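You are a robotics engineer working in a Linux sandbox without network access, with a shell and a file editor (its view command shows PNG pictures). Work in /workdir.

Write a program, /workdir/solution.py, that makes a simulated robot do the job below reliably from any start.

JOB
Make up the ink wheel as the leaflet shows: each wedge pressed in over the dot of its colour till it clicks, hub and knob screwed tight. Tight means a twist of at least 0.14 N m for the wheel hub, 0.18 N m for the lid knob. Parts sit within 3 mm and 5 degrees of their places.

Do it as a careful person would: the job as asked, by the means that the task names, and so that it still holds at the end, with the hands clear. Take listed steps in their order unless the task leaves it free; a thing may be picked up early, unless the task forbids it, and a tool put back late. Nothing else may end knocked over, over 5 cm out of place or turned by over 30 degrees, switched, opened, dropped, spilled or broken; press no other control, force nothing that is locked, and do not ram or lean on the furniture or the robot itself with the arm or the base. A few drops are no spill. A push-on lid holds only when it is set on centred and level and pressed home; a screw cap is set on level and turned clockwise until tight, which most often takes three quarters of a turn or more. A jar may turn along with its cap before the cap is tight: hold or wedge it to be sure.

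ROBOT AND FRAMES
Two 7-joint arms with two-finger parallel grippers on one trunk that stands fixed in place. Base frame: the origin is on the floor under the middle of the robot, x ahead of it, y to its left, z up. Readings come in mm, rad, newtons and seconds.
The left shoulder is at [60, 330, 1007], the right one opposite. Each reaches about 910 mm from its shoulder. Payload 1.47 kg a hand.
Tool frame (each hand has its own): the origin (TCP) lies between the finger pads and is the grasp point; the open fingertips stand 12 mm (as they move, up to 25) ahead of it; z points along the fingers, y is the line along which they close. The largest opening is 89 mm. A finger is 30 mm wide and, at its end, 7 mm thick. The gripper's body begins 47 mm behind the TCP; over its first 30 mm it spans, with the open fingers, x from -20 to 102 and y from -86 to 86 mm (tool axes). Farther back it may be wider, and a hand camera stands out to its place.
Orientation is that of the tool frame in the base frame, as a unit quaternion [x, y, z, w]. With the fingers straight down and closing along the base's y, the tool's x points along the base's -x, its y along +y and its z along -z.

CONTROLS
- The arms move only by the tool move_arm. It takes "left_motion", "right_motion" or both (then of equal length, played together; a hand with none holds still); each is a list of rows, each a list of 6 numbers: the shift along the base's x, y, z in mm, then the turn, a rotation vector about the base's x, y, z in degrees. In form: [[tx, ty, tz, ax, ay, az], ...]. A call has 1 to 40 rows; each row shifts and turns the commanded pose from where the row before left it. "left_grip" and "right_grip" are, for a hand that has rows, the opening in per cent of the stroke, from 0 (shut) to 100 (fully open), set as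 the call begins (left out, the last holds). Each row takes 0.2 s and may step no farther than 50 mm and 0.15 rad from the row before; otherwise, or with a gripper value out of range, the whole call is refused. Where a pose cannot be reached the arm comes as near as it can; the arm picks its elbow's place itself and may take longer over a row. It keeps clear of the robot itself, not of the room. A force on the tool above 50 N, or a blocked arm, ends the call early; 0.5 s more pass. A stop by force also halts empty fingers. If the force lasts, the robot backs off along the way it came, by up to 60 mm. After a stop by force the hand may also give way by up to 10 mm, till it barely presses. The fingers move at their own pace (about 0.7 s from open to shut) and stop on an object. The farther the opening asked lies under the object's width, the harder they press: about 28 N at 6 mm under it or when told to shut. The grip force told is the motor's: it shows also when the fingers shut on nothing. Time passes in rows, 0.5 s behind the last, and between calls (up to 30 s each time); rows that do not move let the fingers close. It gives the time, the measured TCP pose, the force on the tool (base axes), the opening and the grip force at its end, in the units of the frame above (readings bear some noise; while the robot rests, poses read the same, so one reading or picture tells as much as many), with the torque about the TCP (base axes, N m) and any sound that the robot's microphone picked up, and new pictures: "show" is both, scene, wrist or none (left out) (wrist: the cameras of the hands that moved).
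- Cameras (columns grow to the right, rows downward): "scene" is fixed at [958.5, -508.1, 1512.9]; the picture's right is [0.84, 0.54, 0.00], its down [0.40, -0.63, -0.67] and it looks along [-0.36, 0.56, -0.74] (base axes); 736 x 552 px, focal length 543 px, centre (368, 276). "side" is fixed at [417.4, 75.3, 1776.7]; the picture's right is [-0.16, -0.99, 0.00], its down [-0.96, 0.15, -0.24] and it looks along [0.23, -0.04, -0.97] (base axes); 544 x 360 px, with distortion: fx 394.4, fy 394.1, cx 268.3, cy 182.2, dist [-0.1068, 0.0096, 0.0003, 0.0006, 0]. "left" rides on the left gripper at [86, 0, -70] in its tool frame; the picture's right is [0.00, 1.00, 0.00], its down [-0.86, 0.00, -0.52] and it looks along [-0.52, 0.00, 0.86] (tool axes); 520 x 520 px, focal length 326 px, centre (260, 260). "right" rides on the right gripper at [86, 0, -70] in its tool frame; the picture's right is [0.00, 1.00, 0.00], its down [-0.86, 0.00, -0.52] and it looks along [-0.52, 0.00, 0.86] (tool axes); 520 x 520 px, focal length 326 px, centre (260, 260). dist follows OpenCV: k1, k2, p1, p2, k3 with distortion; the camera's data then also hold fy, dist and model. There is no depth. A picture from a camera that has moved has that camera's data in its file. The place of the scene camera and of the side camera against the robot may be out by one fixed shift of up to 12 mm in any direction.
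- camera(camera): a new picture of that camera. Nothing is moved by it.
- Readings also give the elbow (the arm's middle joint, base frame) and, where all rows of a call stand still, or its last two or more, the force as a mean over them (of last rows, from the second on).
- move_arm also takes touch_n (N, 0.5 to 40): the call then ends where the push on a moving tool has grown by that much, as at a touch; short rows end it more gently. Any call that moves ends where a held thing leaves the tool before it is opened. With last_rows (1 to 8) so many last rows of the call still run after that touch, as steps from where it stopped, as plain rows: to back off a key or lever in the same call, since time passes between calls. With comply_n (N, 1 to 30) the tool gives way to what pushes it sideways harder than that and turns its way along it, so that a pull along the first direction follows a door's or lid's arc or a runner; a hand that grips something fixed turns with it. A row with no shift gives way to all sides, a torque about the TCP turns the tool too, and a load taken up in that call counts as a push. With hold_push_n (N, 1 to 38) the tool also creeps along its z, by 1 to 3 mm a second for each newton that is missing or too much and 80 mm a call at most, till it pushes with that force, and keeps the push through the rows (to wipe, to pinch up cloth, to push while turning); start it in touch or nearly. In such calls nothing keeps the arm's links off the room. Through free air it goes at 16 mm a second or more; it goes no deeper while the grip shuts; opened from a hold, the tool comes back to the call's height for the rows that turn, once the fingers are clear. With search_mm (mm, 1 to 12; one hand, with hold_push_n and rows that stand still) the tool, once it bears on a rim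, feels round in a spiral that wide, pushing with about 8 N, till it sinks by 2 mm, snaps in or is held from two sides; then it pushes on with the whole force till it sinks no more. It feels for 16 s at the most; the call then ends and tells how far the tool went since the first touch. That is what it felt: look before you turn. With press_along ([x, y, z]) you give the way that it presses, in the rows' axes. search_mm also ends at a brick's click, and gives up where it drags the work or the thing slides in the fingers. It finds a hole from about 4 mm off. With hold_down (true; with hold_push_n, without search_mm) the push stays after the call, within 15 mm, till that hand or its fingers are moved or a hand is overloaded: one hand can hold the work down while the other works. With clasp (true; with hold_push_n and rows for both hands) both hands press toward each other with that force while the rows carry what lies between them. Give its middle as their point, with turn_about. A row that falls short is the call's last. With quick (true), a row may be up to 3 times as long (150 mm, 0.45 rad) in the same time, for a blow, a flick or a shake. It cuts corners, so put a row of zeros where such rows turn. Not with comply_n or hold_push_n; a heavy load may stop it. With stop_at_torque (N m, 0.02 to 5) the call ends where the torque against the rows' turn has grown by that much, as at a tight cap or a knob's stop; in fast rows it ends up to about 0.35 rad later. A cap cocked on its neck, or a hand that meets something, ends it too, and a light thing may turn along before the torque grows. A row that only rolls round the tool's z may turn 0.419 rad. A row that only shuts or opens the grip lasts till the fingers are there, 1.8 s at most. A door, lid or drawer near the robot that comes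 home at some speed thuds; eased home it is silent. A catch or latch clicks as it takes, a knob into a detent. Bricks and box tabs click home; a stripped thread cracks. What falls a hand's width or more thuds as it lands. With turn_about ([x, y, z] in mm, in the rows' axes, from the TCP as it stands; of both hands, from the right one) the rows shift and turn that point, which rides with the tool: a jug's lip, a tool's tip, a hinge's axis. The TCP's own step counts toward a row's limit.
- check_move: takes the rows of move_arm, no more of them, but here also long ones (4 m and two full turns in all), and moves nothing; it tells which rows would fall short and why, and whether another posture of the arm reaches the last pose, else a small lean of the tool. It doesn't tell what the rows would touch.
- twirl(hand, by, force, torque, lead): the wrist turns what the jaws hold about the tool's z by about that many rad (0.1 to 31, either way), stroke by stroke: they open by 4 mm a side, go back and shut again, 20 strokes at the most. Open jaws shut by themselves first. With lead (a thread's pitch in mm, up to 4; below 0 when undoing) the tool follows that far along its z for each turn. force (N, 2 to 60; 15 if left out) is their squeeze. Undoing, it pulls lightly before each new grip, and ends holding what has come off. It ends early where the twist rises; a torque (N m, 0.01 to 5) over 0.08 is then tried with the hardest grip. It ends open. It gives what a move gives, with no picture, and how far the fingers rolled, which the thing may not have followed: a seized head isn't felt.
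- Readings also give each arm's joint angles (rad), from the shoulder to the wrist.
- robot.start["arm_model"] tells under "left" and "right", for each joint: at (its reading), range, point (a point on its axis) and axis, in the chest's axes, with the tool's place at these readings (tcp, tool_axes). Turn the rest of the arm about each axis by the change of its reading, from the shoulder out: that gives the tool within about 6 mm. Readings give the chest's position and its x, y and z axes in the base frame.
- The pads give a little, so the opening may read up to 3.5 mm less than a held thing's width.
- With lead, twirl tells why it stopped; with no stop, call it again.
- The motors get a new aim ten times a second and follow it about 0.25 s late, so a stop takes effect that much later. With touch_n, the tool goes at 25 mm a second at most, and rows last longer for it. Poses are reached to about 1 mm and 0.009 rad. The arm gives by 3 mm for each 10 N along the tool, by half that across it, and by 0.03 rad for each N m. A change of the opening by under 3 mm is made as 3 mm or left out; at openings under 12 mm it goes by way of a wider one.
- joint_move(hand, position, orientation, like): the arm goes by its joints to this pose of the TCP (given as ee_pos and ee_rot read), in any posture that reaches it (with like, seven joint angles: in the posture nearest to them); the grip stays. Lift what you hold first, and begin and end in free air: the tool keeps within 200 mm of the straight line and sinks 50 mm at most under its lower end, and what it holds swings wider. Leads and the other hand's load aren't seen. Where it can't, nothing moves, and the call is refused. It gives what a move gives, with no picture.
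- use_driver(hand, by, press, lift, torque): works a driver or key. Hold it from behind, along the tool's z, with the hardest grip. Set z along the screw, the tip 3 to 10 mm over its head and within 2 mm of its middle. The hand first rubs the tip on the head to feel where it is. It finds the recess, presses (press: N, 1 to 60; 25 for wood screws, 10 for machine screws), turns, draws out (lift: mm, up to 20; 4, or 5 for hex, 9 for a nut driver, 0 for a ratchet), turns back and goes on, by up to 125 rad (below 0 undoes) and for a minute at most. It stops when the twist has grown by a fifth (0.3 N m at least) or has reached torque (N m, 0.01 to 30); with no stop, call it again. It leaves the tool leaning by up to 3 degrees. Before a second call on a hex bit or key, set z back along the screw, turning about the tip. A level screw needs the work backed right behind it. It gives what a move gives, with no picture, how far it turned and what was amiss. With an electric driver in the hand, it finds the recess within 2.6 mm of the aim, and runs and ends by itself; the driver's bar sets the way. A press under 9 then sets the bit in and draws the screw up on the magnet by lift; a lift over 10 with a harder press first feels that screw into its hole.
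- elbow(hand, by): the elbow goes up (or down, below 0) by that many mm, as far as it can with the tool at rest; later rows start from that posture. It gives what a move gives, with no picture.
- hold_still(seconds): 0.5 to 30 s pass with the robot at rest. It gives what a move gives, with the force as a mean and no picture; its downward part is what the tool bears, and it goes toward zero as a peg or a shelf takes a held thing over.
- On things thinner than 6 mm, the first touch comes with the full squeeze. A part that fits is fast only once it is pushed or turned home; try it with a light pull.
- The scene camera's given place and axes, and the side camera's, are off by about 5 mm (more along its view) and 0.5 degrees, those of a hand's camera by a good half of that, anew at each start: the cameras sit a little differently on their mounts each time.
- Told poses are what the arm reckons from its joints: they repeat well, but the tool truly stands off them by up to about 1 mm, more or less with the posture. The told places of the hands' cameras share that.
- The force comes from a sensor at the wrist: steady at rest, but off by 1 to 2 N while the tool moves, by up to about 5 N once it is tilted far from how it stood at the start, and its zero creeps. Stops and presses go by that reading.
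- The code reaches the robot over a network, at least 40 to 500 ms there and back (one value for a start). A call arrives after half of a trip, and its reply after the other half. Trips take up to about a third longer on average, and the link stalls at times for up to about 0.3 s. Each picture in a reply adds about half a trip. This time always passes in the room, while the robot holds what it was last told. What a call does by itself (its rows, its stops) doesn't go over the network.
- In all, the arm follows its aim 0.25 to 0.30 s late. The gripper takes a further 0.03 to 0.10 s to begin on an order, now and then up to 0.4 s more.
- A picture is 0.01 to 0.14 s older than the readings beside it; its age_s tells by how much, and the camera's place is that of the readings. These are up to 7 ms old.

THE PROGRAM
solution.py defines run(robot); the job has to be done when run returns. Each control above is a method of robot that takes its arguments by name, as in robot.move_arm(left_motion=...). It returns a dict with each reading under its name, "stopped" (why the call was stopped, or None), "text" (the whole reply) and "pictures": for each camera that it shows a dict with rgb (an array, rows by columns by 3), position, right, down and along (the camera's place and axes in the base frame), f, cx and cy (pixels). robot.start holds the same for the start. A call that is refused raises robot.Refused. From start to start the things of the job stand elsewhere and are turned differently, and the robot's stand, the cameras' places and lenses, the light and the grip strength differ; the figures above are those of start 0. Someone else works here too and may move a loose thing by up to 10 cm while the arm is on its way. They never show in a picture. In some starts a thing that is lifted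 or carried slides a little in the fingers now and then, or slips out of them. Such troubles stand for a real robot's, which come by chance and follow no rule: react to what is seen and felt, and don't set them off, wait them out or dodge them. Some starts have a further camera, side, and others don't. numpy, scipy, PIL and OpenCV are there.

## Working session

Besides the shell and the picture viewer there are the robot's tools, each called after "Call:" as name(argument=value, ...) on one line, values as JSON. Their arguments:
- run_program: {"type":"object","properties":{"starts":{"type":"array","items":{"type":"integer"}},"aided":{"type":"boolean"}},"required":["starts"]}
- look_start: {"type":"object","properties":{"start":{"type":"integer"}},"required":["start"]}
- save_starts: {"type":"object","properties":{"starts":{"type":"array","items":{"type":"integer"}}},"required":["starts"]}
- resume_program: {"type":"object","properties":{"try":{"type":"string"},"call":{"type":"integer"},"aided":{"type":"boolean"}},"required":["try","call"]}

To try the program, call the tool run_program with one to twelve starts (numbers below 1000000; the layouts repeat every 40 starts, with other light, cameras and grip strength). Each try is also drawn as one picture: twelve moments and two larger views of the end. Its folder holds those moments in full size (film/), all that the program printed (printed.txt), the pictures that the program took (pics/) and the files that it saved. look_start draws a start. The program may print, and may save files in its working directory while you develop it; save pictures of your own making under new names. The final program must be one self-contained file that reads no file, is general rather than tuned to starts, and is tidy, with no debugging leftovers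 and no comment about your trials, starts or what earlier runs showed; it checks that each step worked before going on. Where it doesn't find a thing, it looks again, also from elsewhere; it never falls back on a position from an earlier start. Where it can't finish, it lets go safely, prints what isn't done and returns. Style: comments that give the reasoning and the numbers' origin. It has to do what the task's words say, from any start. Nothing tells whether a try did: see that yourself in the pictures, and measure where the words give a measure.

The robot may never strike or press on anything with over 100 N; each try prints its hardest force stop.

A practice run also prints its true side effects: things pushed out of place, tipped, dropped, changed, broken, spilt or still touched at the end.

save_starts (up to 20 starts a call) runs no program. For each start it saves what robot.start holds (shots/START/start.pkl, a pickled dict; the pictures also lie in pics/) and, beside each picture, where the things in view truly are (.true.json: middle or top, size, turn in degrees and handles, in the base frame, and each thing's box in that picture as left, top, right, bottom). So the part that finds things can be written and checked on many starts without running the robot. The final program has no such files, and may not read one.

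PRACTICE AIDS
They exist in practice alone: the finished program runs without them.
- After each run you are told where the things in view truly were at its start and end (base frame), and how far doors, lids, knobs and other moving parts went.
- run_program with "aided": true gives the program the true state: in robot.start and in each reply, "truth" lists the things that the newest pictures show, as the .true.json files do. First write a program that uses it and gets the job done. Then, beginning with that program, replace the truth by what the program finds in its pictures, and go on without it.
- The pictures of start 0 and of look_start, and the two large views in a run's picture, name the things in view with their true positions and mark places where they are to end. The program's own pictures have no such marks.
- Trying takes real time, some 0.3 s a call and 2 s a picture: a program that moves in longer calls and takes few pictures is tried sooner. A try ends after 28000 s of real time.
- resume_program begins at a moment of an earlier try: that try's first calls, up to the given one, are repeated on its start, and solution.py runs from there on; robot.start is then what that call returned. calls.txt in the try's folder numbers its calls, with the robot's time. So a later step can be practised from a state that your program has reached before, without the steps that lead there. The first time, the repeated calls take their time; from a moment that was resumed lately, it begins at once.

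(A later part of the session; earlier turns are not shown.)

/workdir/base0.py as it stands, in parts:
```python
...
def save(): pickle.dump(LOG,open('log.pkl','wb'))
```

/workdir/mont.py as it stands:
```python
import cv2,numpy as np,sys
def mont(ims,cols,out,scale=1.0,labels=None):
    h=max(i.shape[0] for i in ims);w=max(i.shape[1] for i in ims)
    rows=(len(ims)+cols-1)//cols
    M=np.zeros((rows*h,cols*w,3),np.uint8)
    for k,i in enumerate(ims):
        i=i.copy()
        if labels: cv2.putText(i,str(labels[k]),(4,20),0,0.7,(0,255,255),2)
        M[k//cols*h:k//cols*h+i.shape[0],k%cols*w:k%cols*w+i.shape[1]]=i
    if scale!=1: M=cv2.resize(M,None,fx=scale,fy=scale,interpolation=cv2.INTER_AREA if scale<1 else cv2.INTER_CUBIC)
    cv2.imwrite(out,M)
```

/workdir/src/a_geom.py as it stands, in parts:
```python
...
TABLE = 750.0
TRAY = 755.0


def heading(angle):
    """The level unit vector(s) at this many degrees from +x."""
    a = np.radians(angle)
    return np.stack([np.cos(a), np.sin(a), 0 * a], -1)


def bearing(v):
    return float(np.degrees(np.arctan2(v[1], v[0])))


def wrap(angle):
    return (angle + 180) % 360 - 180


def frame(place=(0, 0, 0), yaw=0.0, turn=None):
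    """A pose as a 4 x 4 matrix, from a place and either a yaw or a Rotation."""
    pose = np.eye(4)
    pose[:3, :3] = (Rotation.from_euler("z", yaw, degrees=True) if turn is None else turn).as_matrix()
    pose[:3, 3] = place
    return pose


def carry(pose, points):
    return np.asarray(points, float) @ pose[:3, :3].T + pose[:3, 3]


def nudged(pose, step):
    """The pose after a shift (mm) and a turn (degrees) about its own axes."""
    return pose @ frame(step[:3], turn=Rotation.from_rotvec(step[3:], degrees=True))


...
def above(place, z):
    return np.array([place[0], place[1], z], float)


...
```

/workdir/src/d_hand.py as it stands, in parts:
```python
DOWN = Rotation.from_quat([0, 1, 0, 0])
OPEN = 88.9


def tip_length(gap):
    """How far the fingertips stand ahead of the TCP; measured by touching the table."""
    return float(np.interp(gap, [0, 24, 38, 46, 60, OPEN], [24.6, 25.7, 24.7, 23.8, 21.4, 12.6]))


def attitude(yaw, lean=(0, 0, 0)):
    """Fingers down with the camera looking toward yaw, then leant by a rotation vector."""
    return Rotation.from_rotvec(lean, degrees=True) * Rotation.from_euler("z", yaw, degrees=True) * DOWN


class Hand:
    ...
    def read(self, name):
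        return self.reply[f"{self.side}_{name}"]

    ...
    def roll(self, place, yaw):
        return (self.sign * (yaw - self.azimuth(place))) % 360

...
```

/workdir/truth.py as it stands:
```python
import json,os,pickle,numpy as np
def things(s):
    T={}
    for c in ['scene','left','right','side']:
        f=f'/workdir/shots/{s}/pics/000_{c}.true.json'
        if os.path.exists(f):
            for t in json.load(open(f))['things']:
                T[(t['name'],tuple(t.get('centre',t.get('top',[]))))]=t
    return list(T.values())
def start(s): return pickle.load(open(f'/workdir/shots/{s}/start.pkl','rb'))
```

```bash
cd /workdir; cat > src/b_shapes.py <<'E'
# Sizes in mm, measured in close pictures. Heights count from a part's own foot.
POCKET_R = 43.0     # a seated wedge's middle, from the holder's axis
POCKET_Z = 4.4      # the pockets' floor
DOT_R = 47.0
STUD_TOP = 18.6
WEDGE_TOP = 20.0
WEDGE_WIDTH = 38.0  # across its two parallel faces


def circle(radius, centre=(0, 0), sides=24):
    return centre + radius * heading(np.arange(sides) * 360 / sides)[:, :2]


def trapezium(inset=0.0):
    """A wedge's outline; x points to its broad end and its flanks slope by 20 degrees."""
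    x = WEDGE_WIDTH / 2 - inset
    narrow, broad = 14.0 - inset / np.cos(np.radians(20)) + np.tan(np.radians(20)) * np.array([-x, x])
    return np.array([[-x, -narrow], [x, -broad], [x, broad], [-x, narrow]])


class Shape:
    """A part as the cameras see it: points along its edges, and convex solids that hide edges."""

    def __init__(self, points=(), tangents=(), solids=()):
        self.points = np.reshape(points, (-1, 3))
        self.tangents = np.reshape(tangents, (-1, 3))
        self.solids = list(solids)

    def __add__(self, other):
        return Shape(np.r_[self.points, other.points], np.r_[self.tangents, other.tangents],
                     self.solids + other.solids)

    def at(self, pose):
        return Shape(carry(pose, self.points), self.tangents @ pose[:3, :3].T,
                     [planes @ np.linalg.inv(pose) for planes in self.solids])

    def hides(self, points, eye):
        """Which of the lines of sight from these points to the eye pass through a solid."""
        hidden = np.zeros(len(points), bool)
        for planes in self.solids:
            height = points @ planes[:, :3].T + planes[:, 3]
            slope = (eye - points) @ planes[:, :3].T
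            crossing = -height / np.where(np.abs(slope) < 1e-9, 1e-9, slope)
            enters = np.where(slope < 0, crossing, 0).max(1).clip(0)
            hidden |= enters < np.where(slope >= 0, crossing, 1).min(1)
        return hidden


def line(a, b, spacing=2.5):
    a, b = np.array(a, float), np.array(b, float)
    length = np.linalg.norm(b - a)
    count = max(1, int(length / spacing))
    share = (np.arange(count)[:, None] + 1) / (count + 1)
    return Shape(a + share * (b - a), np.tile((b - a) / length, (count, 1)))


def polygon(outline, z):
    return sum((line([*a, z], [*b, z]) for a, b in zip(outline, np.roll(outline, -1, 0))), Shape())


def ring(radius, z, centre=(0, 0), count=24):
    angles = np.arange(count) * 360 / count
    return Shape([*centre, z] + radius * heading(angles), heading(angles + 90))


def solid(outline, low, high):
    """An upright prism, 0.15 mm undersize so that it doesn't hide the edges on its near side."""
    outline = np.array(outline, float)
    normals = (np.roll(outline, -1, 0) - outline)[:, ::-1] * [1, -1]
    normals /= np.linalg.norm(normals, axis=1, keepdims=True)
    planes = np.c_[normals, np.zeros(len(outline)), -(normals * outline).sum(1)]
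    return Shape(solids=[np.r_[planes, [[0, 0, 1, -high], [0, 0, -1, low]]] + [0, 0, 0, 0.15]])


def box(x, y, z):
    (a, b), (c, d) = sorted(x), sorted(y)
    return solid([[a, c], [b, c], [b, d], [a, d]], *z)


def drum(radius, low, high, count=36):
    return ring(radius, high, count=count) + solid(circle(radius), low, high)


def pocket(index):
    """Where the wedge of this index sits, in the holder's frame: red is on x, the rest clockwise."""
    return frame(POCKET_R * heading(-40.0 * index) + [0, 0, POCKET_Z], -40.0 * index)


def wedge_shape():
    body, cap = trapezium(), trapezium(1.2)
    uprights = sum((line([*corner, 0], [*corner, 17.5]) for corner in body), Shape())
    return (polygon(cap, WEDGE_TOP) + polygon(body, 17.5) + polygon(body, 0) + uprights
            + solid(body, 0, 17.5) + solid(cap, 17, WEDGE_TOP))


def holder_shape(filled=()):
    shape = ring(70, 12.2, count=72) + drum(3, 8, STUD_TOP, 12)
    shape += solid(circle(25, sides=9), 0, 8.3).at(frame(yaw=20))
    for index in range(9):
        sector = (line([62.4, -21, 12.2], [62.4, 21, 12.2], 4) + line([23.5, -7, 8.3], [23.5, 7, 8.3])
                  + ring(9.5, 4.6, (DOT_R, 0), 18) + ring(11, 4.6, (DOT_R, 0), 18)
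                  + box((62.4, 66), (-23, 23), (0, 12.2)))
        divider = box((25, 66), (-1.1, 1.1), (0, 10.3))
        for y in (-1.1, 1.1):
            divider += line([27, y, 10.3], [64, y, 10.3], 4)
        shape += (sector + divider.at(frame(yaw=20))).at(frame(yaw=-40 * index))
    return sum((WEDGE.at(pocket(index)) for index in filled), shape)


def fingers_shape(gap):
    """The fingers and their links in the tool's frame, as far as they stand in the camera's way."""
    shape, tip = Shape(), tip_length(gap)
    for side in (1, -1):
        inner = side * (gap / 2 - 0.5)
        shape += box((-10, 10), (inner, inner + side * 9), (0, tip + 1))
        shape += box((-16, 16), (inner, inner + side * 16), (-50, tip - 6))
        shape += box((-20, 20), (inner, inner + side * 45), (-50, tip - 35))
    return shape


WEDGE = wedge_shape()
HUB = drum(22.5, 0, 16.5) + ring(22.5, 0, count=36) + drum(11.2, 16, 28, 24) + drum(3, 27, 52.5, 8)
LID = drum(14.7, 24, 35) + ring(3.5, 35, count=16)
KNOB = drum(14, 0, 18) + ring(14, 0, count=36)
E
cat > src/c_vision.py <<'E'
class View:
    """One picture of a hand's camera. mount is that camera's error of place and axes."""

    def __init__(self, picture, tool, gap, mount):
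        # Blur mixes light, not pixel values, so edges are true only with the gamma undone.
        self.light = (picture["rgb"].astype(np.float32) / 255) ** 2.2
        self.told = np.eye(4)
        self.told[:3] = np.transpose([picture[name] for name in ("right", "down", "along", "position")])
        self.focal, self.centre = picture["f"], np.array([picture["cx"], picture["cy"]]) - 0.5
        self.tool, self.fingers = tool, fingers_shape(gap).at(tool)
        self.remount(mount)

    def remount(self, mount):
        self.pose = nudged(self.told, mount)
        self.eye = self.pose[:3, 3]

    def project(self, points):
        v = (points - self.eye) @ self.pose[:3, :3]
        return self.centre + self.focal * v[..., :2] / np.maximum(v[..., 2:], 1)

    def shows(self, points):
        """Which points are in the picture, clear of the fingers and of the gripper's body."""
        u, v = self.project(points).T
        height, width = self.light.shape[:2]
        inside = (u > 4) & (u < width - 5) & (v > 4) & (v < 0.92 * height)
        return inside & ~self.fingers.hides(points, self.eye)

    def sample(self, pixels):
        flat = pixels.reshape(len(pixels), -1, 2).astype(np.float32)
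        light = cv2.remap(self.light, flat, None, cv2.INTER_CUBIC, borderMode=cv2.BORDER_REPLICATE)
        return light.clip(0).reshape(*pixels.shape[:-1], 3)

    def colour(self, points):
        """The median light of these points."""
        return np.median(self.sample(self.project(points)), 0)

    def plan(self, low, high, z, grain):
        """The level plane at height z as a map, its grid of places, and which of them are seen."""
        x, y = np.meshgrid(np.arange(low[0], high[0], grain), np.arange(low[1], high[1], grain), indexing="ij")
        grid = np.stack([x, y, np.full_like(x, z)], -1)
        return self.sample(self.project(grid)), grid, self.shows(grid.reshape(-1, 3)).reshape(x.shape)


def contrast(a, b):
    """How far two lights differ, plainly and as a share of 0..1 that is alike in light and shade.

    A change of brightness alone counts a third, since shadows make such edges too.
    """
    step, level = a - b, (a + b) / 2 + 0.004
    size = np.linalg.norm(level, axis=-1)
    shade = (step * level).sum(-1) / size
    plain = np.sqrt(np.maximum((step ** 2).sum(-1) - 0.89 * shade ** 2, 0))
    return plain, plain / (plain + 0.06 * size + 0.001)


class Edges:
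    """The edge points of a shape that a view should show, and the contrast met across each."""

    def __init__(self, view, shape, pose, reach, others=Shape()):
        placed = shape.at(pose)
        seen = view.shows(placed.points) & ~(placed + others).hides(placed.points, view.eye)
        self.view, self.points = view, shape.points[seen]
        self.pixels = view.project(placed.points[seen])
        along = view.project(placed.points[seen] + 0.1 * placed.tangents[seen]) - self.pixels
        along /= np.linalg.norm(along, axis=1, keepdims=True) + 1e-9
        self.normals = along[:, ::-1] * [1, -1]
        self.middle = int(2 * reach)
        across = np.arange(-self.middle - 2, self.middle + 3)[:, None] / 2
        if seen.any():
            cuts = self.pixels[:, None] + across * self.normals[:, None]
            light = sum(view.sample(cuts + s * along[:, None]) for s in (-1.5, 0, 1.5)) / 3
        else:
            light = np.zeros((0, len(across), 3))
        self.plain, self.share = contrast(light[:, 4:], light[:, :-4])

    def shift(self, pose):
        """How many pixels each point moves across its edge if the shape takes this pose."""
        return ((self.view.project(carry(pose, self.points)) - self.pixels) * self.normals).sum(1)

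    def peaks(self):
        """Where each point's edge truly runs (px across it), and a weight: 0 where there is none."""
        rows = np.arange(len(self.points))
        best = self.plain.argmax(1)
        inner = best.clip(1, 2 * self.middle - 1)
        a, b, c = (self.plain[rows, inner + k] for k in (-1, 0, 1))
        offset = (inner - self.middle + ((a - c) / (2 * (a - 2 * b + c) - 1e-9)).clip(-1, 1)) / 2
        return offset, np.where(best == inner, self.share[rows, inner], 0)


def moved(pose, axes, amounts):
    return nudged(pose, np.asarray(amounts) @ np.eye(6)[list(axes)])


def search(view, shape, pose, spans, others=Shape()):
    """The pose, within spans ({axis: mm or degrees}), that lays the most edges on contrast."""
    glance = Edges(view, shape, pose, 1, others)
    if len(glance.points) < 12:
        return pose
    rates = np.array([glance.shift(moved(pose, [axis], [0.1])) * 10 for axis in spans])
    speed = np.abs(rates).max(1) + 1e-6
    edges = Edges(view, shape, pose, np.ceil(speed @ list(spans.values())) + 1, others)
    # Steps of about a pixel; where that would make over 17 of them, the contrast is smeared to suit.
    counts = np.minimum(np.ceil(speed * list(spans.values())), 8).astype(int)
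    smear = max(0.5, 0.4 * max(speed * list(spans.values()) / counts))
    share = cv2.GaussianBlur(edges.share ** 2, (0, 1), 2 * smear)
    ranges = [np.linspace(-span, span, 2 * count + 1) for span, count in zip(spans.values(), counts)]
    trials = np.stack(np.meshgrid(*ranges), -1).reshape(-1, len(spans))
    columns = np.rint(edges.middle + 2 * trials @ rates).astype(int)
    return moved(pose, spans, trials[share[np.arange(len(share)), columns].sum(1).argmax()])


def fit(view, shape, pose, spans, others=Shape()):
    """A shape's pose, sought within spans of the one given, and how well it agrees (0..1)."""
    for scale in (1, 0.35):
        pose = search(view, shape, pose, {axis: scale * span for axis, span in spans.items()}, others)
    for reach in (2, 1.5):
        edges = Edges(view, shape, pose, reach, others)
        offset, weight = edges.peaks()
        if np.count_nonzero(weight) < 12:
            return pose, 0.0
        rates = np.array([edges.shift(moved(pose, [axis], [0.1])) * 10 for axis in spans]).T
        amounts = np.zeros(len(spans))
        for _ in range(6):
            # Cauchy weights: an edge that is 0.5 px off counts half.
            trust = weight ** 2 / (1 + ((rates @ amounts - offset) / 0.5) ** 2)
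            amounts = np.linalg.solve((rates.T * trust) @ rates + 0.01 * np.eye(len(spans)), (rates.T * trust) @ offset)
        pose = moved(pose, spans, amounts)
    return pose, float(np.mean(weight * (np.abs(rates @ amounts - offset) < 0.8)))
E
python3 - <<'E'
import re
d=open('/workdir/src/d_hand.py').read()
tl=d[d.index('def tip_length'):d.index('def attitude')]
d=d.replace(tl,'').replace('OPEN = 88.9\n','')
open('/workdir/src/d_hand.py','w').write(d)
a=open('/workdir/src/a_geom.py').read()
a=a.replace('TRAY = 755.0\n','TRAY = 755.0\nOPEN = 88.9\n')+'\n\n'+tl.strip()+'\n'
open('/workdir/src/a_geom.py','w').write(a)
E
cat > dev.py <<'E'
import glob,pickle,time,sys
for p in sorted(glob.glob('/workdir/src/*.py')): exec(compile(open(p).read(),p,'exec'))
from mont import mont
def log(s): return pickle.load(open(f'/workdir/runs/010_start{s}/log.pkl','rb'))
LS=[3,8,11,13,17,24,26,27,29,32]
def srgb(light): return (light.clip(0,1)**(1/2.2)*255).astype(np.uint8)[...,::-1].copy()
def draw(view,items,half=None,k=3,gain=1.0):
    im=cv2.resize(srgb(view.light*gain),None,fx=k,fy=k,interpolation=cv2.INTER_CUBIC)
    for shape,pose in items:
        e=Edges(view,shape,pose,1.5); off,w=e.peaks()
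        for uv,o,ww in zip(e.pixels,off,w):
            cv2.circle(im,tuple(np.rint(((uv+.5)*k-.5)*16).astype(int)),16,(0,255,0) if ww>0.3 and abs(o)<.8 else (0,0,255),-1,cv2.LINE_AA,4)
    if half:
        c=((view.project(carry(items[0][1],[0,0,10]))+.5)*k).astype(int); h=half*k
        im=cv2.copyMakeBorder(im,h,h,h,h,0); c=np.clip(c,0,520*k); im=im[c[1]:c[1]+2*h,c[0]:c[0]+2*h]
    return im
ANG=[90,50,10,-30,-70,-110,-150,170,130]
def wedge_truth(t,k):
    # pose of a wedge from its bounding box in its own frame
    a=ANG[k]; P=carry(frame(yaw=a),np.c_[trapezium(),np.zeros(4)]); mid=(P.max(0)+P.min(0))/2
    c=np.array(t['centre'],float)-carry(frame(yaw=t['yaw']),mid); c[2]=t['foot_top_z'][0]
    return frame(c,t['yaw']+a)
def wedge_ids(T):
    # colour index from the size of the box is ambiguous; use list order when complete
    W=[t for t in T if t['name']=='ink wedge']; return W
E
cat > t1.py <<'E'
exec(open('dev.py').read())
import truth
ims=[]
for s in (3,26,8):
    L=log(s); W=[t for t in L[0][5] if t['name']=='ink wedge']
    assert len(W)==9
    for (tag,side,pic,tool,gap,T),k in zip([l for l in L if l[0]=='wedge'],(0,2,4,8)):
        v=View(pic,tool,gap,np.zeros(6)); p0=wedge_truth(W[k],k)
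        t=time.time(); p,q=fit(v,WEDGE,p0,{0:5,1:5,5:8}); p,q=fit(v,WEDGE,p,{0:1,1:1,2:3,5:2})
        print(s,k,np.round((p-p0)[:3,3],1),round(wrap(bearing(p[:,0])-bearing(p0[:,0])),1),round(q,2),round(time.time()-t,2))
        ims.append(draw(v,[(WEDGE,p)],75,3))
mont(ims,4,'v/t1.png')
E
python3 t1.py
```

```text
3 0 [-0.8  1.1 -2.2] 0.1 0.56 0.04
3 2 [ 1.  2. -1.] 0.2 0.61 0.04
3 4 [-0.1 -1.  -2.4] 0.1 0.59 0.04
3 8 [-0.9  1.7 -2. ] 0.0 0.52 0.04
26 0 [-1.   1.2 -2.9] -0.6 0.71 0.06
26 2 [ 2.  -1.3 -0.1] 0.4 0.58 0.05
26 4 [-2.8 -1.8 -3.4] -0.4 0.68 0.05
26 8 [-1.2  2.4 -2.5] 0.0 0.49 0.05
8 0 [ 0.  -2.5 -5.3] -0.4 0.58 0.04
8 2 [-1.5  1.8 -4. ] -0.2 0.7 0.05
8 4 [ 3.8 -2.1 -5.5] -0.4 0.63 0.05
8 8 [ 0.1 -2.7 -5.2] -0.2 0.54 0.04
```

View /workdir/v/t1.png

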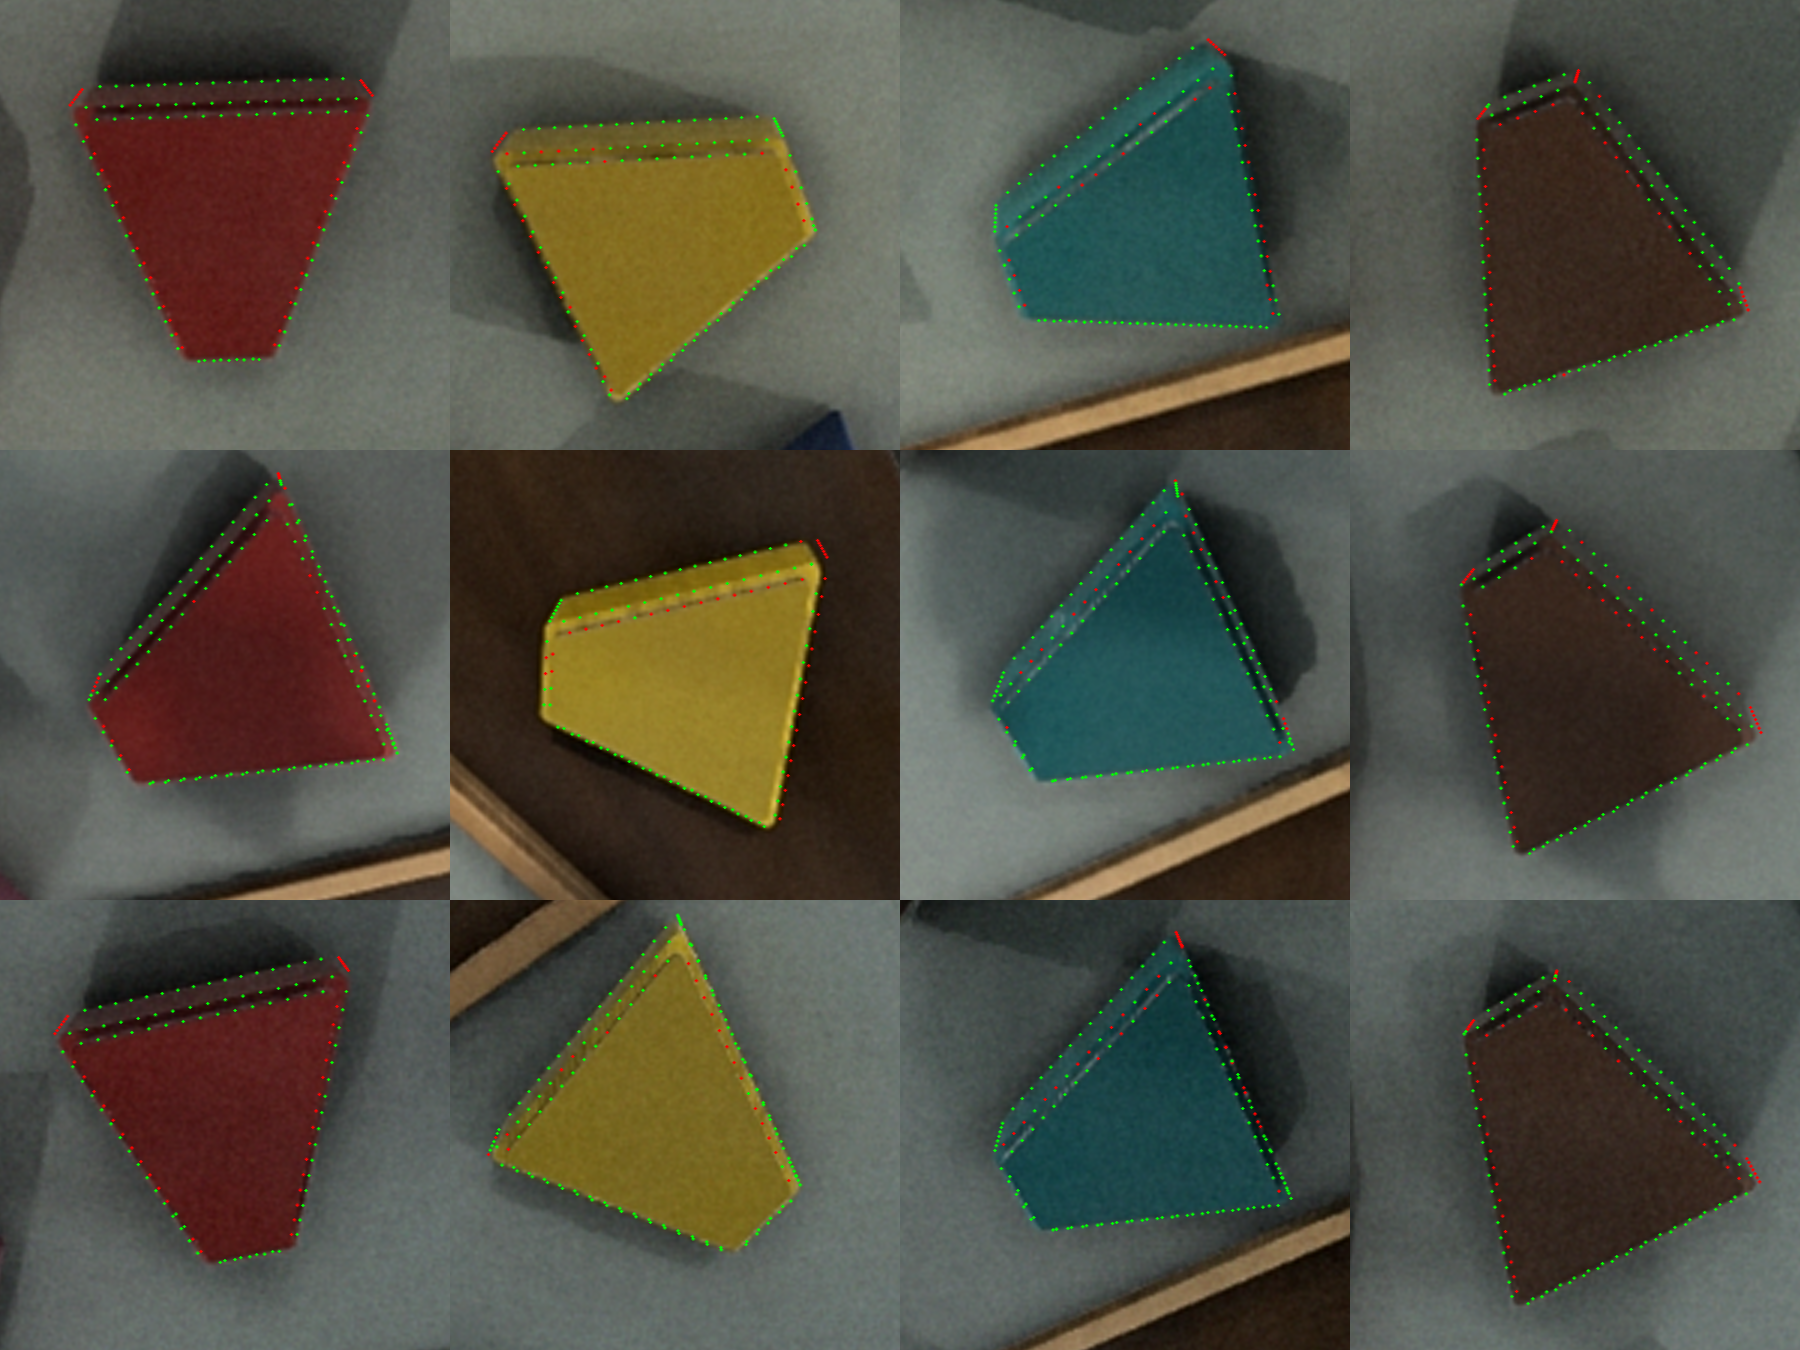

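```bash
cd /workdir; python3 - <<'E'
s=open('src/b_shapes.py').read()
s=s.replace('''    uprights = sum((line([*corner, 0], [*corner, 17.5]) for corner in body), Shape())
    return (polygon(cap, WEDGE_TOP) + polygon(body, 17.5) + polygon(body, 0) + uprights
''','''    return (polygon(cap, WEDGE_TOP) + polygon(body, 17.5) + polygon(body, 0)
''')
open('src/b_shapes.py','w').write(s)
E
cat >> src/c_vision.py <<'E'


def mount_error(views, shape, poses):
    """The camera's mount error that makes all views agree on one pose of the shape on the table.

    poses are the shape's poses as fitted in each view. Returns the error and the misfit in px.
    """
    marks = []
    for view, pose in zip(views, poses):
        edges = Edges(view, shape, pose, 1.5)
        offset, weight = edges.peaks()
        marks.append((edges, edges.pixels + offset[:, None] * edges.normals, weight))
    first = frame(above(poses[0][:3, 3], TABLE), bearing(poses[0][:, 0]))

    def misfit(x):
        pose, errors = moved(first, (0, 1, 5), x[6:]), []
        for edges, pixels, weight in marks:
            edges.view.remount(x[:6])
            errors.append(weight * ((edges.view.project(carry(pose, edges.points)) - pixels) * edges.normals).sum(1))
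        # The weak pull toward zero has the spread that the mounts are said to have.
        return np.concatenate(errors + [0.3 * x[:6] / [3, 3, 3, 0.3, 0.3, 0.3]])

    result = least_squares(misfit, np.zeros(9), loss="soft_l1", f_scale=0.3)
    return result.x[:6], float(np.median(np.abs(misfit(result.x))))
E
cat > t2.py <<'E'
exec(open('dev.py').read())
ims=[];H=holder_shape()
for s in LS:
    L=log(s); t=[t for l in L for t in l[5] if t['name']=='round pad holder'][0]
    vs=[View(l[2],l[3],l[4],np.zeros(6)) for l in L if l[0]=='holder' and l[1]=='right']
    p0=frame(above(t['centre'],750),t['yaw']+90); ps=[]; t0=time.time()
    for v in vs:
        p,q=fit(v,H,p0,{0:6,1:6,2:6}); p,q=fit(v,H,p,{0:1,1:1,2:2,5:2}); ps.append(p)
    m,e=mount_error(vs,H,ps); out=[]
    for v in vs:
        v.remount(m); p,q=fit(v,H,p0,{0:3,1:3,5:2}); p2,q2=fit(v,H,p,{0:1,1:1,2:1,5:1}); out.append(np.r_[(p-p0)[:2,3],wrap(bearing(p[:,0])-bearing(p0[:,0])),p2[2,3]-750,q])
    print(s,np.round(m,2),round(e,3),round(time.time()-t0,1),*np.round(out,2))
    np.save(f'v/mount{s}.npy',m)
    if s in(3,26): ims+= [draw(vs[2],[(H,p)],150,3)]
mont(ims,2,'v/t1.png')
E
python3 t2.py
```

```text
3 [ 0.63 -0.44 -6.43 -0.05  0.03 -0.31] 0.13 0.8 [0.14 1.44 0.73 0.07 0.8 ] [-0.01  1.47  0.7  -0.06  0.83] [0.04 1.33 0.75 0.06 0.8 ]
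8 [-0.45 -0.82 -4.66  0.17  0.13  0.27] 0.142 0.8 [ 0.83  1.1  -0.04 -0.2   0.81] [ 0.87  1.03  0.02 -0.12  0.81] [ 0.92  1.08 -0.05  0.26  0.8 ]
11 [ 9.87 -2.3  -1.18  0.24 -4.12  7.18] 0.174 0.8 [ 1.27 -0.86 -2.7  -1.43  0.24] [ 1.45 -0.73 -3.64  0.31  0.29] [ 1.43 -0.56 -3.74  0.14  0.31]
13 [-0.15  0.28  3.17 -0.01  0.06  0.51] 0.133 0.6 [ 0.11 -1.84 -0.55 -0.15  0.84] [ 0.19 -1.86 -0.66  0.12  0.78] [ 0.14 -1.81 -0.61 -0.1   0.8 ]
17 [-1.93  0.95 -2.01 -0.27 -0.24  0.58] 0.117 0.8 [-1.38 -0.52 -0.24  0.23  0.81] [-1.41 -0.51 -0.33  0.03  0.8 ] [-1.41 -0.54 -0.28 -0.19  0.8 ]
24 [ 1.86  1.54  2.04 -0.12  0.02  0.06] 0.116 0.8 [-0.28 -0.2  -0.41  0.12  0.83] [-0.2  -0.3  -0.43 -0.04  0.84] [-0.16 -0.2  -0.4  -0.03  0.85]
26 [-2.97 -0.82  0.23  0.15  0.52 -0.69] 0.137 0.7 [ 0.53 -0.13  1.29 -0.42  0.86] [ 0.52 -0.19  1.28  0.11  0.86] [ 0.58 -0.19  1.21  0.13  0.84]
27 [-7.28  3.17  3.44  0.63  3.48 -6.13] 0.166 1.0 [-1.01 -0.58  3.81 -0.08  0.36] [-0.85 -0.57  3.55  0.1   0.35] [-0.93 -0.39  3.41 -0.06  0.33]
29 [ 1.88  1.    0.71 -0.02 -0.27  0.76] 0.141 1.1 [ 1.79 -0.   -1.6  -0.12  0.83] [ 1.71  0.01 -1.61  0.24  0.84] [ 1.74 -0.06 -1.68 -0.12  0.84]
32 [ 0.92  1.11  6.07  0.19  0.04 -0.53] 0.123 1.2 [ 1.36 -0.6   0.34  0.09  0.86] [ 1.37 -0.57  0.35 -0.06  0.87] [ 1.34 -0.57  0.32  0.01  0.86]
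```

View /workdir/v/t1.png

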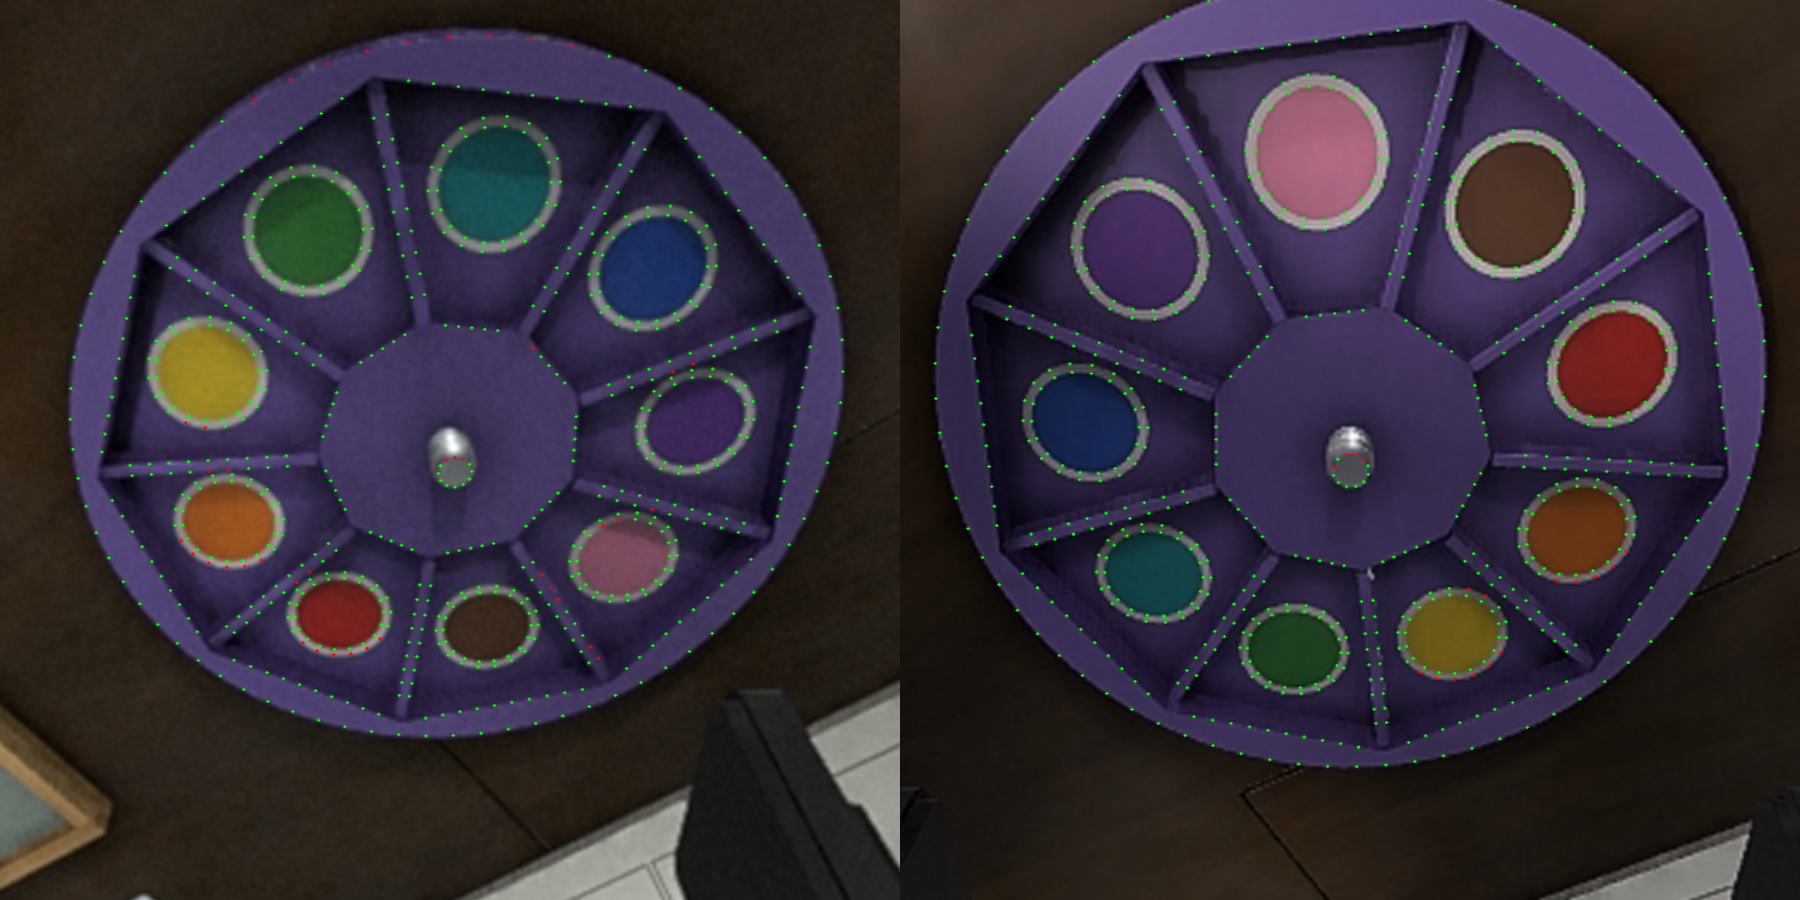

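```bash
cd /workdir; cat > t2.py <<'E'
exec(open('dev.py').read())
ims=[];H=holder_shape()
for s in (11,27):
    L=log(s); ts=[t for l in L for t in l[5] if t['name']=='round pad holder']; t=ts[0]
    print(s,[(t['centre'],t['yaw']) for t in ts])
    vs=[View(l[2],l[3],l[4],np.zeros(6)) for l in L if l[0]=='holder' and l[1]=='right']
    p0=frame(above(t['centre'],750),t['yaw']+90)
    ims+= [draw(vs[2],[(H,p0)],150,3)]
mont(ims,2,'v/t1.png',.7)
E
python3 t2.py
```

```text
11 [([731.0, -104.0, 759.0], 106.0), ([731.0, -104.0, 759.0], 106.0), ([731.0, -104.0, 759.0], 106.0), ([731.0, -104.0, 759.0], 106.0), ([731.0, -104.0, 759.0], 106.0), ([731.0, -104.0, 759.0], 106.0), ([731.0, -104.0, 759.0], 106.0), ([731.0, -104.0, 759.0], 106.0), ([731.0, -104.0, 759.0], 106.0), ([731.0, -104.0, 759.0], 106.0), ([731.0, -104.0, 759.0], 106.0), ([731.0, -104.0, 759.0], 106.0), ([731.0, -104.0, 759.0], 106.0), ([731.0, -104.0, 759.0], 106.0)]
27 [([656.0, -45.0, 759.0], -72.0), ([656.0, -45.0, 759.0], -72.0), ([656.0, -45.0, 759.0], -72.0), ([656.0, -45.0, 759.0], -72.0), ([656.0, -45.0, 759.0], -72.0), ([656.0, -45.0, 759.0], -72.0), ([656.0, -45.0, 759.0], -72.0), ([656.0, -45.0, 759.0], -72.0), ([656.0, -45.0, 759.0], -72.0), ([656.0, -45.0, 759.0], -72.0), ([656.0, -45.0, 759.0], -72.0), ([656.0, -45.0, 759.0], -72.0), ([656.0, -45.0, 759.0], -72.0), ([656.0, -45.0, 759.0], -72.0)]
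```

View /workdir/v/t1.png

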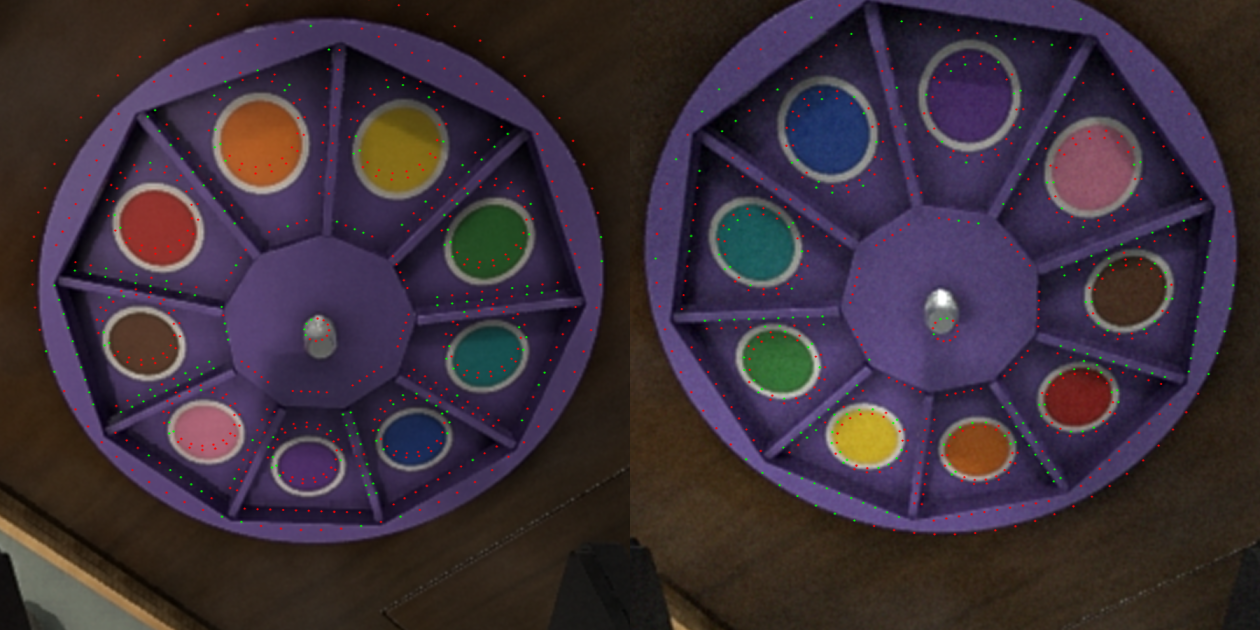

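```bash
cd /workdir; python3 - <<'E'
s=open('src/c_vision.py').read()
new='''
def edge_field(light):
    """A map's edges as vectors of doubled angle: alike for both senses, opposed when crossing."""
    light = cv2.GaussianBlur(light, (0, 0), 0.7)
    level = light + 0.004
    size = np.linalg.norm(level, axis=-1, keepdims=True)
    dx, dy = (step - 0.67 * level * (step * level).sum(-1, keepdims=True) / size ** 2
              for step in np.gradient(light, axis=(0, 1)))
    xx, yy, xy = ((a * b).sum(-1) for a, b in ((dx, dx), (dy, dy), (dx, dy)))
    field = np.stack([xx - yy, 2 * xy], -1) / ((xx + yy)[..., None] + (0.03 * size + 0.0005) ** 2)
    return cv2.GaussianBlur(field.astype(np.float32), (0, 0), 0.9)


def spot(view, shape, around, radius, yaws, count=1):
    """The likeliest upright poses of a shape within radius of a place, by matching its edges."""
    around = np.asarray(around, float)
    z = around[2] + shape.points[:, 2].mean()
    grain = max(1.0, 1.3 * (view.eye[2] - z) / view.focal)
    half = int((np.linalg.norm(shape.points[:, :2], axis=1).max() + 15) / grain)
    reach = (int(radius / grain) + half) * grain
    light, grid, seen = view.plan(around - reach, around + reach + grain / 2, z, grain)
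    field = edge_field(light) * seen[..., None]
    scores = []
    for yaw in yaws:
        placed = shape.at(frame(around, yaw))
        free = ~placed.hides(placed.points, view.eye)
        points, along = placed.points[free], placed.tangents[free]
        flat = view.eye + (points - view.eye) * (z - view.eye[2]) / (points[:, 2:] - view.eye[2])
        cells = np.rint((flat - around)[:, :2] / grain + half).astype(int).clip(0, 2 * half)
        template = np.zeros((2 * half + 1, 2 * half + 1, 2), np.float32)
        np.add.at(template, tuple(cells.T), -np.c_[along[:, 0] ** 2 - along[:, 1] ** 2, 2 * along[:, 0] * along[:, 1]])
        scores.append(cv2.matchTemplate(field, template, cv2.TM_CCORR) / len(points))
    best, which, poses = np.max(scores, 0), np.argmax(scores, 0), []
    for _ in range(count):
        i, j = np.unravel_index(best.argmax(), best.shape)
        poses.append(frame(above(grid[i + half, j + half], around[2]), yaws[which[i, j]]))
        cv2.circle(best, (int(j), int(i)), int(14 / grain), -1.0, -1)
    return poses

'''
s=s.replace('\ndef mount_error',new+'\ndef mount_error')
open('src/c_vision.py','w').write(s)
E
cat > t2.py <<'E'
exec(open('dev.py').read())
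ims=[];H=holder_shape()
for s in LS:
    L=log(s); t=[t for l in L for t in l[5] if t['name']=='round pad holder'][0]
    vs=[View(l[2],l[3],l[4],np.zeros(6)) for l in L[2:6]]
    p0=frame(above(t['centre'],750),t['yaw']+90); ps=[]; t0=time.time()
    for k,v in enumerate(vs):
        p=spot(v,H,[650,-30,750] if k==0 else p[:3,3],200 if k==0 else 20,np.arange(0,40,2.5)+t['yaw']+90-20)[0]
        p,q=fit(v,H,p,{0:2.5,1:2.5,2:8}); p,q=fit(v,H,p,{0:1,1:1,2:2,5:2}); ps.append(p)
    m,e=mount_error(vs,H,ps); out=[]
    for v in vs:
        v.remount(m); p,q=fit(v,H,p0,{0:2.5,1:2.5,5:2}); p2,q2=fit(v,H,p,{0:1,1:1,2:1,5:1}); out.append(np.r_[(p-p0)[:2,3],wrap(bearing(p[:,0])-bearing(p0[:,0])),p2[2,3]-750,q])
    print(s,np.round(m,2),round(e,3),round(time.time()-t0,1),*np.round(out,2))
    np.save(f'v/mount{s}.npy',m)
E
python3 t2.py
```

```text
3 [ 0.64 -0.36 -6.44 -0.03  0.04 -0.37] 0.123 2.3 [ 0.04  1.43  0.78 -0.22  0.76] [0.14 1.46 0.79 0.08 0.8 ] [-0.02  1.49  0.76 -0.04  0.83] [0.03 1.35 0.8  0.06 0.8 ]
8 [ 1.94 -0.78 -4.64  0.17 -0.86  1.79] 0.136 2.3 [ 0.9   1.07 -1.81 -0.15  0.7 ] [ 0.86  1.15 -1.84 -0.2   0.81] [ 0.9   1.06 -1.77 -0.12  0.81] [ 0.96  1.12 -1.85  0.26  0.8 ]
11 [ 2.79 -1.95 -1.57  0.54 -1.03  1.29] 0.254 2.1 [ 1.3   0.4  -1.74 -0.01  0.72] [ 1.54 -0.11 -1.73 -1.2   0.7 ] [ 1.5   0.53 -1.57  0.48  0.83] [ 1.17  0.37 -1.48  0.07  0.84]
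13 [ 0.56 -0.05  3.15 -0.11 -0.16  0.58] 0.144 1.7 [ 0.33 -2.2  -0.86  0.    0.76] [ 0.19 -2.05 -0.72 -0.29  0.84] [ 0.35 -2.   -0.81  0.49  0.78] [ 0.19 -2.   -0.73 -0.28  0.8 ]
17 [-1.66  1.5  -2.   -0.11 -0.27  0.21] 0.135 1.9 [-1.55 -0.36  0.07  0.07  0.77] [-1.43 -0.26  0.07  0.36  0.82] [-1.48 -0.2   0.03  0.18  0.81] [-1.58 -0.3   0.04 -0.49  0.8 ]
24 [ 2.47  0.98  1.98 -0.3  -0.18  0.11] 0.124 1.9 [-0.16 -0.28 -0.54 -0.65  0.65] [-0.37 -0.2  -0.53  0.15  0.83] [-0.21 -0.33 -0.55 -0.    0.85] [-0.17 -0.18 -0.51  0.    0.84]
26 [-3.16  0.52  0.32  0.56  0.5  -0.26] 0.159 1.9 [ 0.4  -0.05  0.83 -0.95  0.7 ] [ 0.71 -0.11  0.88 -0.45  0.85] [ 0.54 -0.15  0.87  0.09  0.87] [ 0.62 -0.22  0.79  0.13  0.84]
27 [ 0.2   2.34  3.22  0.46  0.03 -0.54] 0.159 2.0 [-0.98 -0.56  0.59 -0.23  0.71] [-1.19 -0.74  0.54  0.04  0.83] [-0.88 -0.61  0.53  0.15  0.85] [-1.07 -0.44  0.58 -0.07  0.84]
29 [ 1.79  0.49  0.71 -0.17 -0.22  0.6 ] 0.133 1.8 [ 1.73  0.   -1.49  0.21  0.76] [ 1.71 -0.   -1.43 -0.15  0.83] [ 1.68  0.04 -1.44  0.26  0.83] [ 1.68 -0.02 -1.5  -0.13  0.84]
32 [ 1.16  0.83  6.04  0.1  -0.11 -0.15] 0.117 1.9 [ 1.38 -0.56 -0.03 -0.03  0.74] [ 1.34 -0.64 -0.07  0.09  0.86] [ 1.38 -0.58 -0.06 -0.06  0.87] [ 1.33 -0.57 -0.09  0.02  0.85]
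```

```bash
cd /workdir; python3 - <<'E'
s=open('src/c_vision.py').read()
a=s.index('    def misfit(x):'); 
s=s[:a]+'''    def misfit(x):
        pose, errors = moved(first, (0, 1, 5), x[6:9]), []
        for (edges, pixels, weight), stray in zip(marks, x[9:].reshape(-1, 3)):
            edges.view.remount(x[:6])
            found = edges.view.project(carry(pose, edges.points) + stray)
            errors.append(weight * ((found - pixels) * edges.normals).sum(1))
        # The pulls toward zero: mounts spread by 3 mm and 0.3 degrees, told poses stray by 0.2 mm.
        return np.concatenate(errors + [x[:6] / [3, 3, 3, 0.3, 0.3, 0.3], x[9:] / 0.2])

    return least_squares(misfit, np.zeros(9 + 3 * len(views))).x[:6]
'''
s=s.replace("Returns the error and the misfit in px.","")
open('src/c_vision.py','w').write(s)
d=open('src/d_hand.py').read()
d+='''
    def look(self):
        self.reply = self.robot.camera(camera=self.side)
        return View(self.reply["pictures"][self.side], self.pose, self.gap, self.mount)
'''
open('src/d_hand.py','w').write(d)
E
sed -i 's/m,e=mount_error(vs,H,ps)/m=mount_error(vs,H,ps);e=0/' t2.py; python3 t2.py | cut -c1-150
python3 - <<'E'
import pickle
L=pickle.load(open('/workdir/runs/004_start1/log.pkl','rb'))
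print(L[0][1].keys()); print(L[-1][1]['text'])
E
grep -n camera runs/010_start3/calls.txt | head -2
```

```text
3 [ 0.83  0.01 -6.38  0.07 -0.06 -0.16] 0 2.0 [ 0.17  1.19  0.55 -0.02  0.77] [0.14 1.46 0.56 0.06 0.8 ] [ 0.06  1.44  0.53 -0.11  0.82] [0.09 1.21 0.
8 [ 0.2  -1.34 -4.68 -0.01 -0.07  0.27] 0 1.7 [ 1.1   0.98 -0.11 -0.11  0.7 ] [ 0.67  1.12 -0.12 -0.16  0.81] [ 0.88  1.08 -0.05 -0.09  0.8 ] [ 0.96  
11 [ 0.19 -3.45 -1.77  0.08 -0.14  0.49] 0 1.7 [ 1.36  0.39 -0.57  0.19  0.74] [ 1.41 -0.08 -0.63 -1.08  0.74] [ 1.62  0.69 -0.5   0.58  0.83] [ 1.02 
13 [-0.11  0.19  3.1  -0.04  0.06  0.29] 0 1.6 [-0.07 -1.82 -0.5  -0.08  0.75] [-0.06 -1.52 -0.36 -0.14  0.84] [ 0.21 -1.51 -0.45  0.42  0.78] [-0.13 
17 [-2.55  1.39 -2.   -0.14  0.01 -0.06] 0 1.7 [-1.66 -0.2   0.43 -0.04  0.76] [-1.51 -0.01  0.45  0.33  0.81] [-1.51  0.01  0.39  0.07  0.81] [-1.8  
24 [ 2.63  1.16  1.97 -0.24 -0.21  0.02] 0 1.7 [-0.18 -0.27 -0.45 -0.6   0.65] [-0.36 -0.17 -0.45  0.17  0.83] [-0.23 -0.33 -0.48  0.02  0.85] [-0.16 
26 [-2.35 -0.34  0.14  0.34  0.29 -0.27] 0 1.8 [-0.07  0.37  0.81 -0.57  0.7 ] [ 0.79 -0.14  0.82 -0.39  0.85] [ 0.39 -0.31  0.81  0.14  0.86] [ 0.55 
27 [ 0.24  1.74  3.14  0.31 -0.06 -0.2 ] 0 1.9 [-1.39 -0.64  0.23 -0.31  0.71] [-1.14 -0.75  0.19  0.03  0.83] [-0.87 -0.74  0.18  0.13  0.85] [-1.2  
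29 [ 0.96  1.04  0.76 -0.01  0.14 -0.01] 0 1.8 [ 1.8   0.26 -0.79  0.36  0.75] [ 1.67  0.08 -0.72 -0.14  0.83] [ 1.63  0.33 -0.73  0.23  0.84] [ 1.56 
32 [ 1.22  0.97  6.05  0.14 -0.14 -0.09] 0 1.9 [ 1.44 -0.55 -0.1  -0.01  0.73] [ 1.35 -0.64 -0.14  0.1   0.86] [ 1.38 -0.56 -0.13 -0.05  0.86] [ 1.35 
dict_keys(['stopped', 'text', 'clock', 'left_ee_pos', 'left_ee_rot', 'left_contact_force', 'left_torque', 'left_finger_gap', 'left_grip_force', 'left_joint angles', 'left_elbow', 'right_ee_pos', 'right_ee_rot', 'right_contact_force', 'right_torque', 'right_finger_gap', 'right_grip_force', 'right_joint angles', 'right_elbow', "left joints allow a turn about the tool's z of", 'chest position', 'chest axes', 'truth', 'pictures'])
clock: 152.4
left_ee_pos: [559.9, 20.4, 949.7]
left_ee_rot: [-0.698, 0.703, 0.096, 0.094]
left_contact_force: [-0.1, 0.1, -0.1]
left_torque: [-0.02, 0.01, -0.01]
left_finger_gap: 37.8
left_grip_force: 27.2
left_joint angles: [3.061, -1.07, -1.677, 1.225, -1.18, 1.89, -0.463]
left_elbow: [323.1, 299.0, 1143.0]
right_ee_pos: [560.4, -60.7, 930.4]
right_ee_rot: [-0.612, 0.613, 0.355, 0.352]
right_contact_force: [-1.4, -1.8, -0.3]
right_torque: [0.17, -0.11, -0.18]
right_finger_gap: 88.9
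right_grip_force: 0.0
right_joint angles: [-1.997, -0.661, 1.95, 1.986, 1.656, 1.597, 0.902]
right_elbow: [185.1, -171.9, 1225.9]
right joints allow a turn about the tool's z of: [2.094, -4.014]
chest position: [0.1, -0.2, 1006.9]
chest axes: [[1.0, 0.0, 0.0], [0.0, 1.0, 0.0001], [0.0, -0.0001, 1.0]]
2:2 5.7 s camera
5:5 13.5 s camera
```

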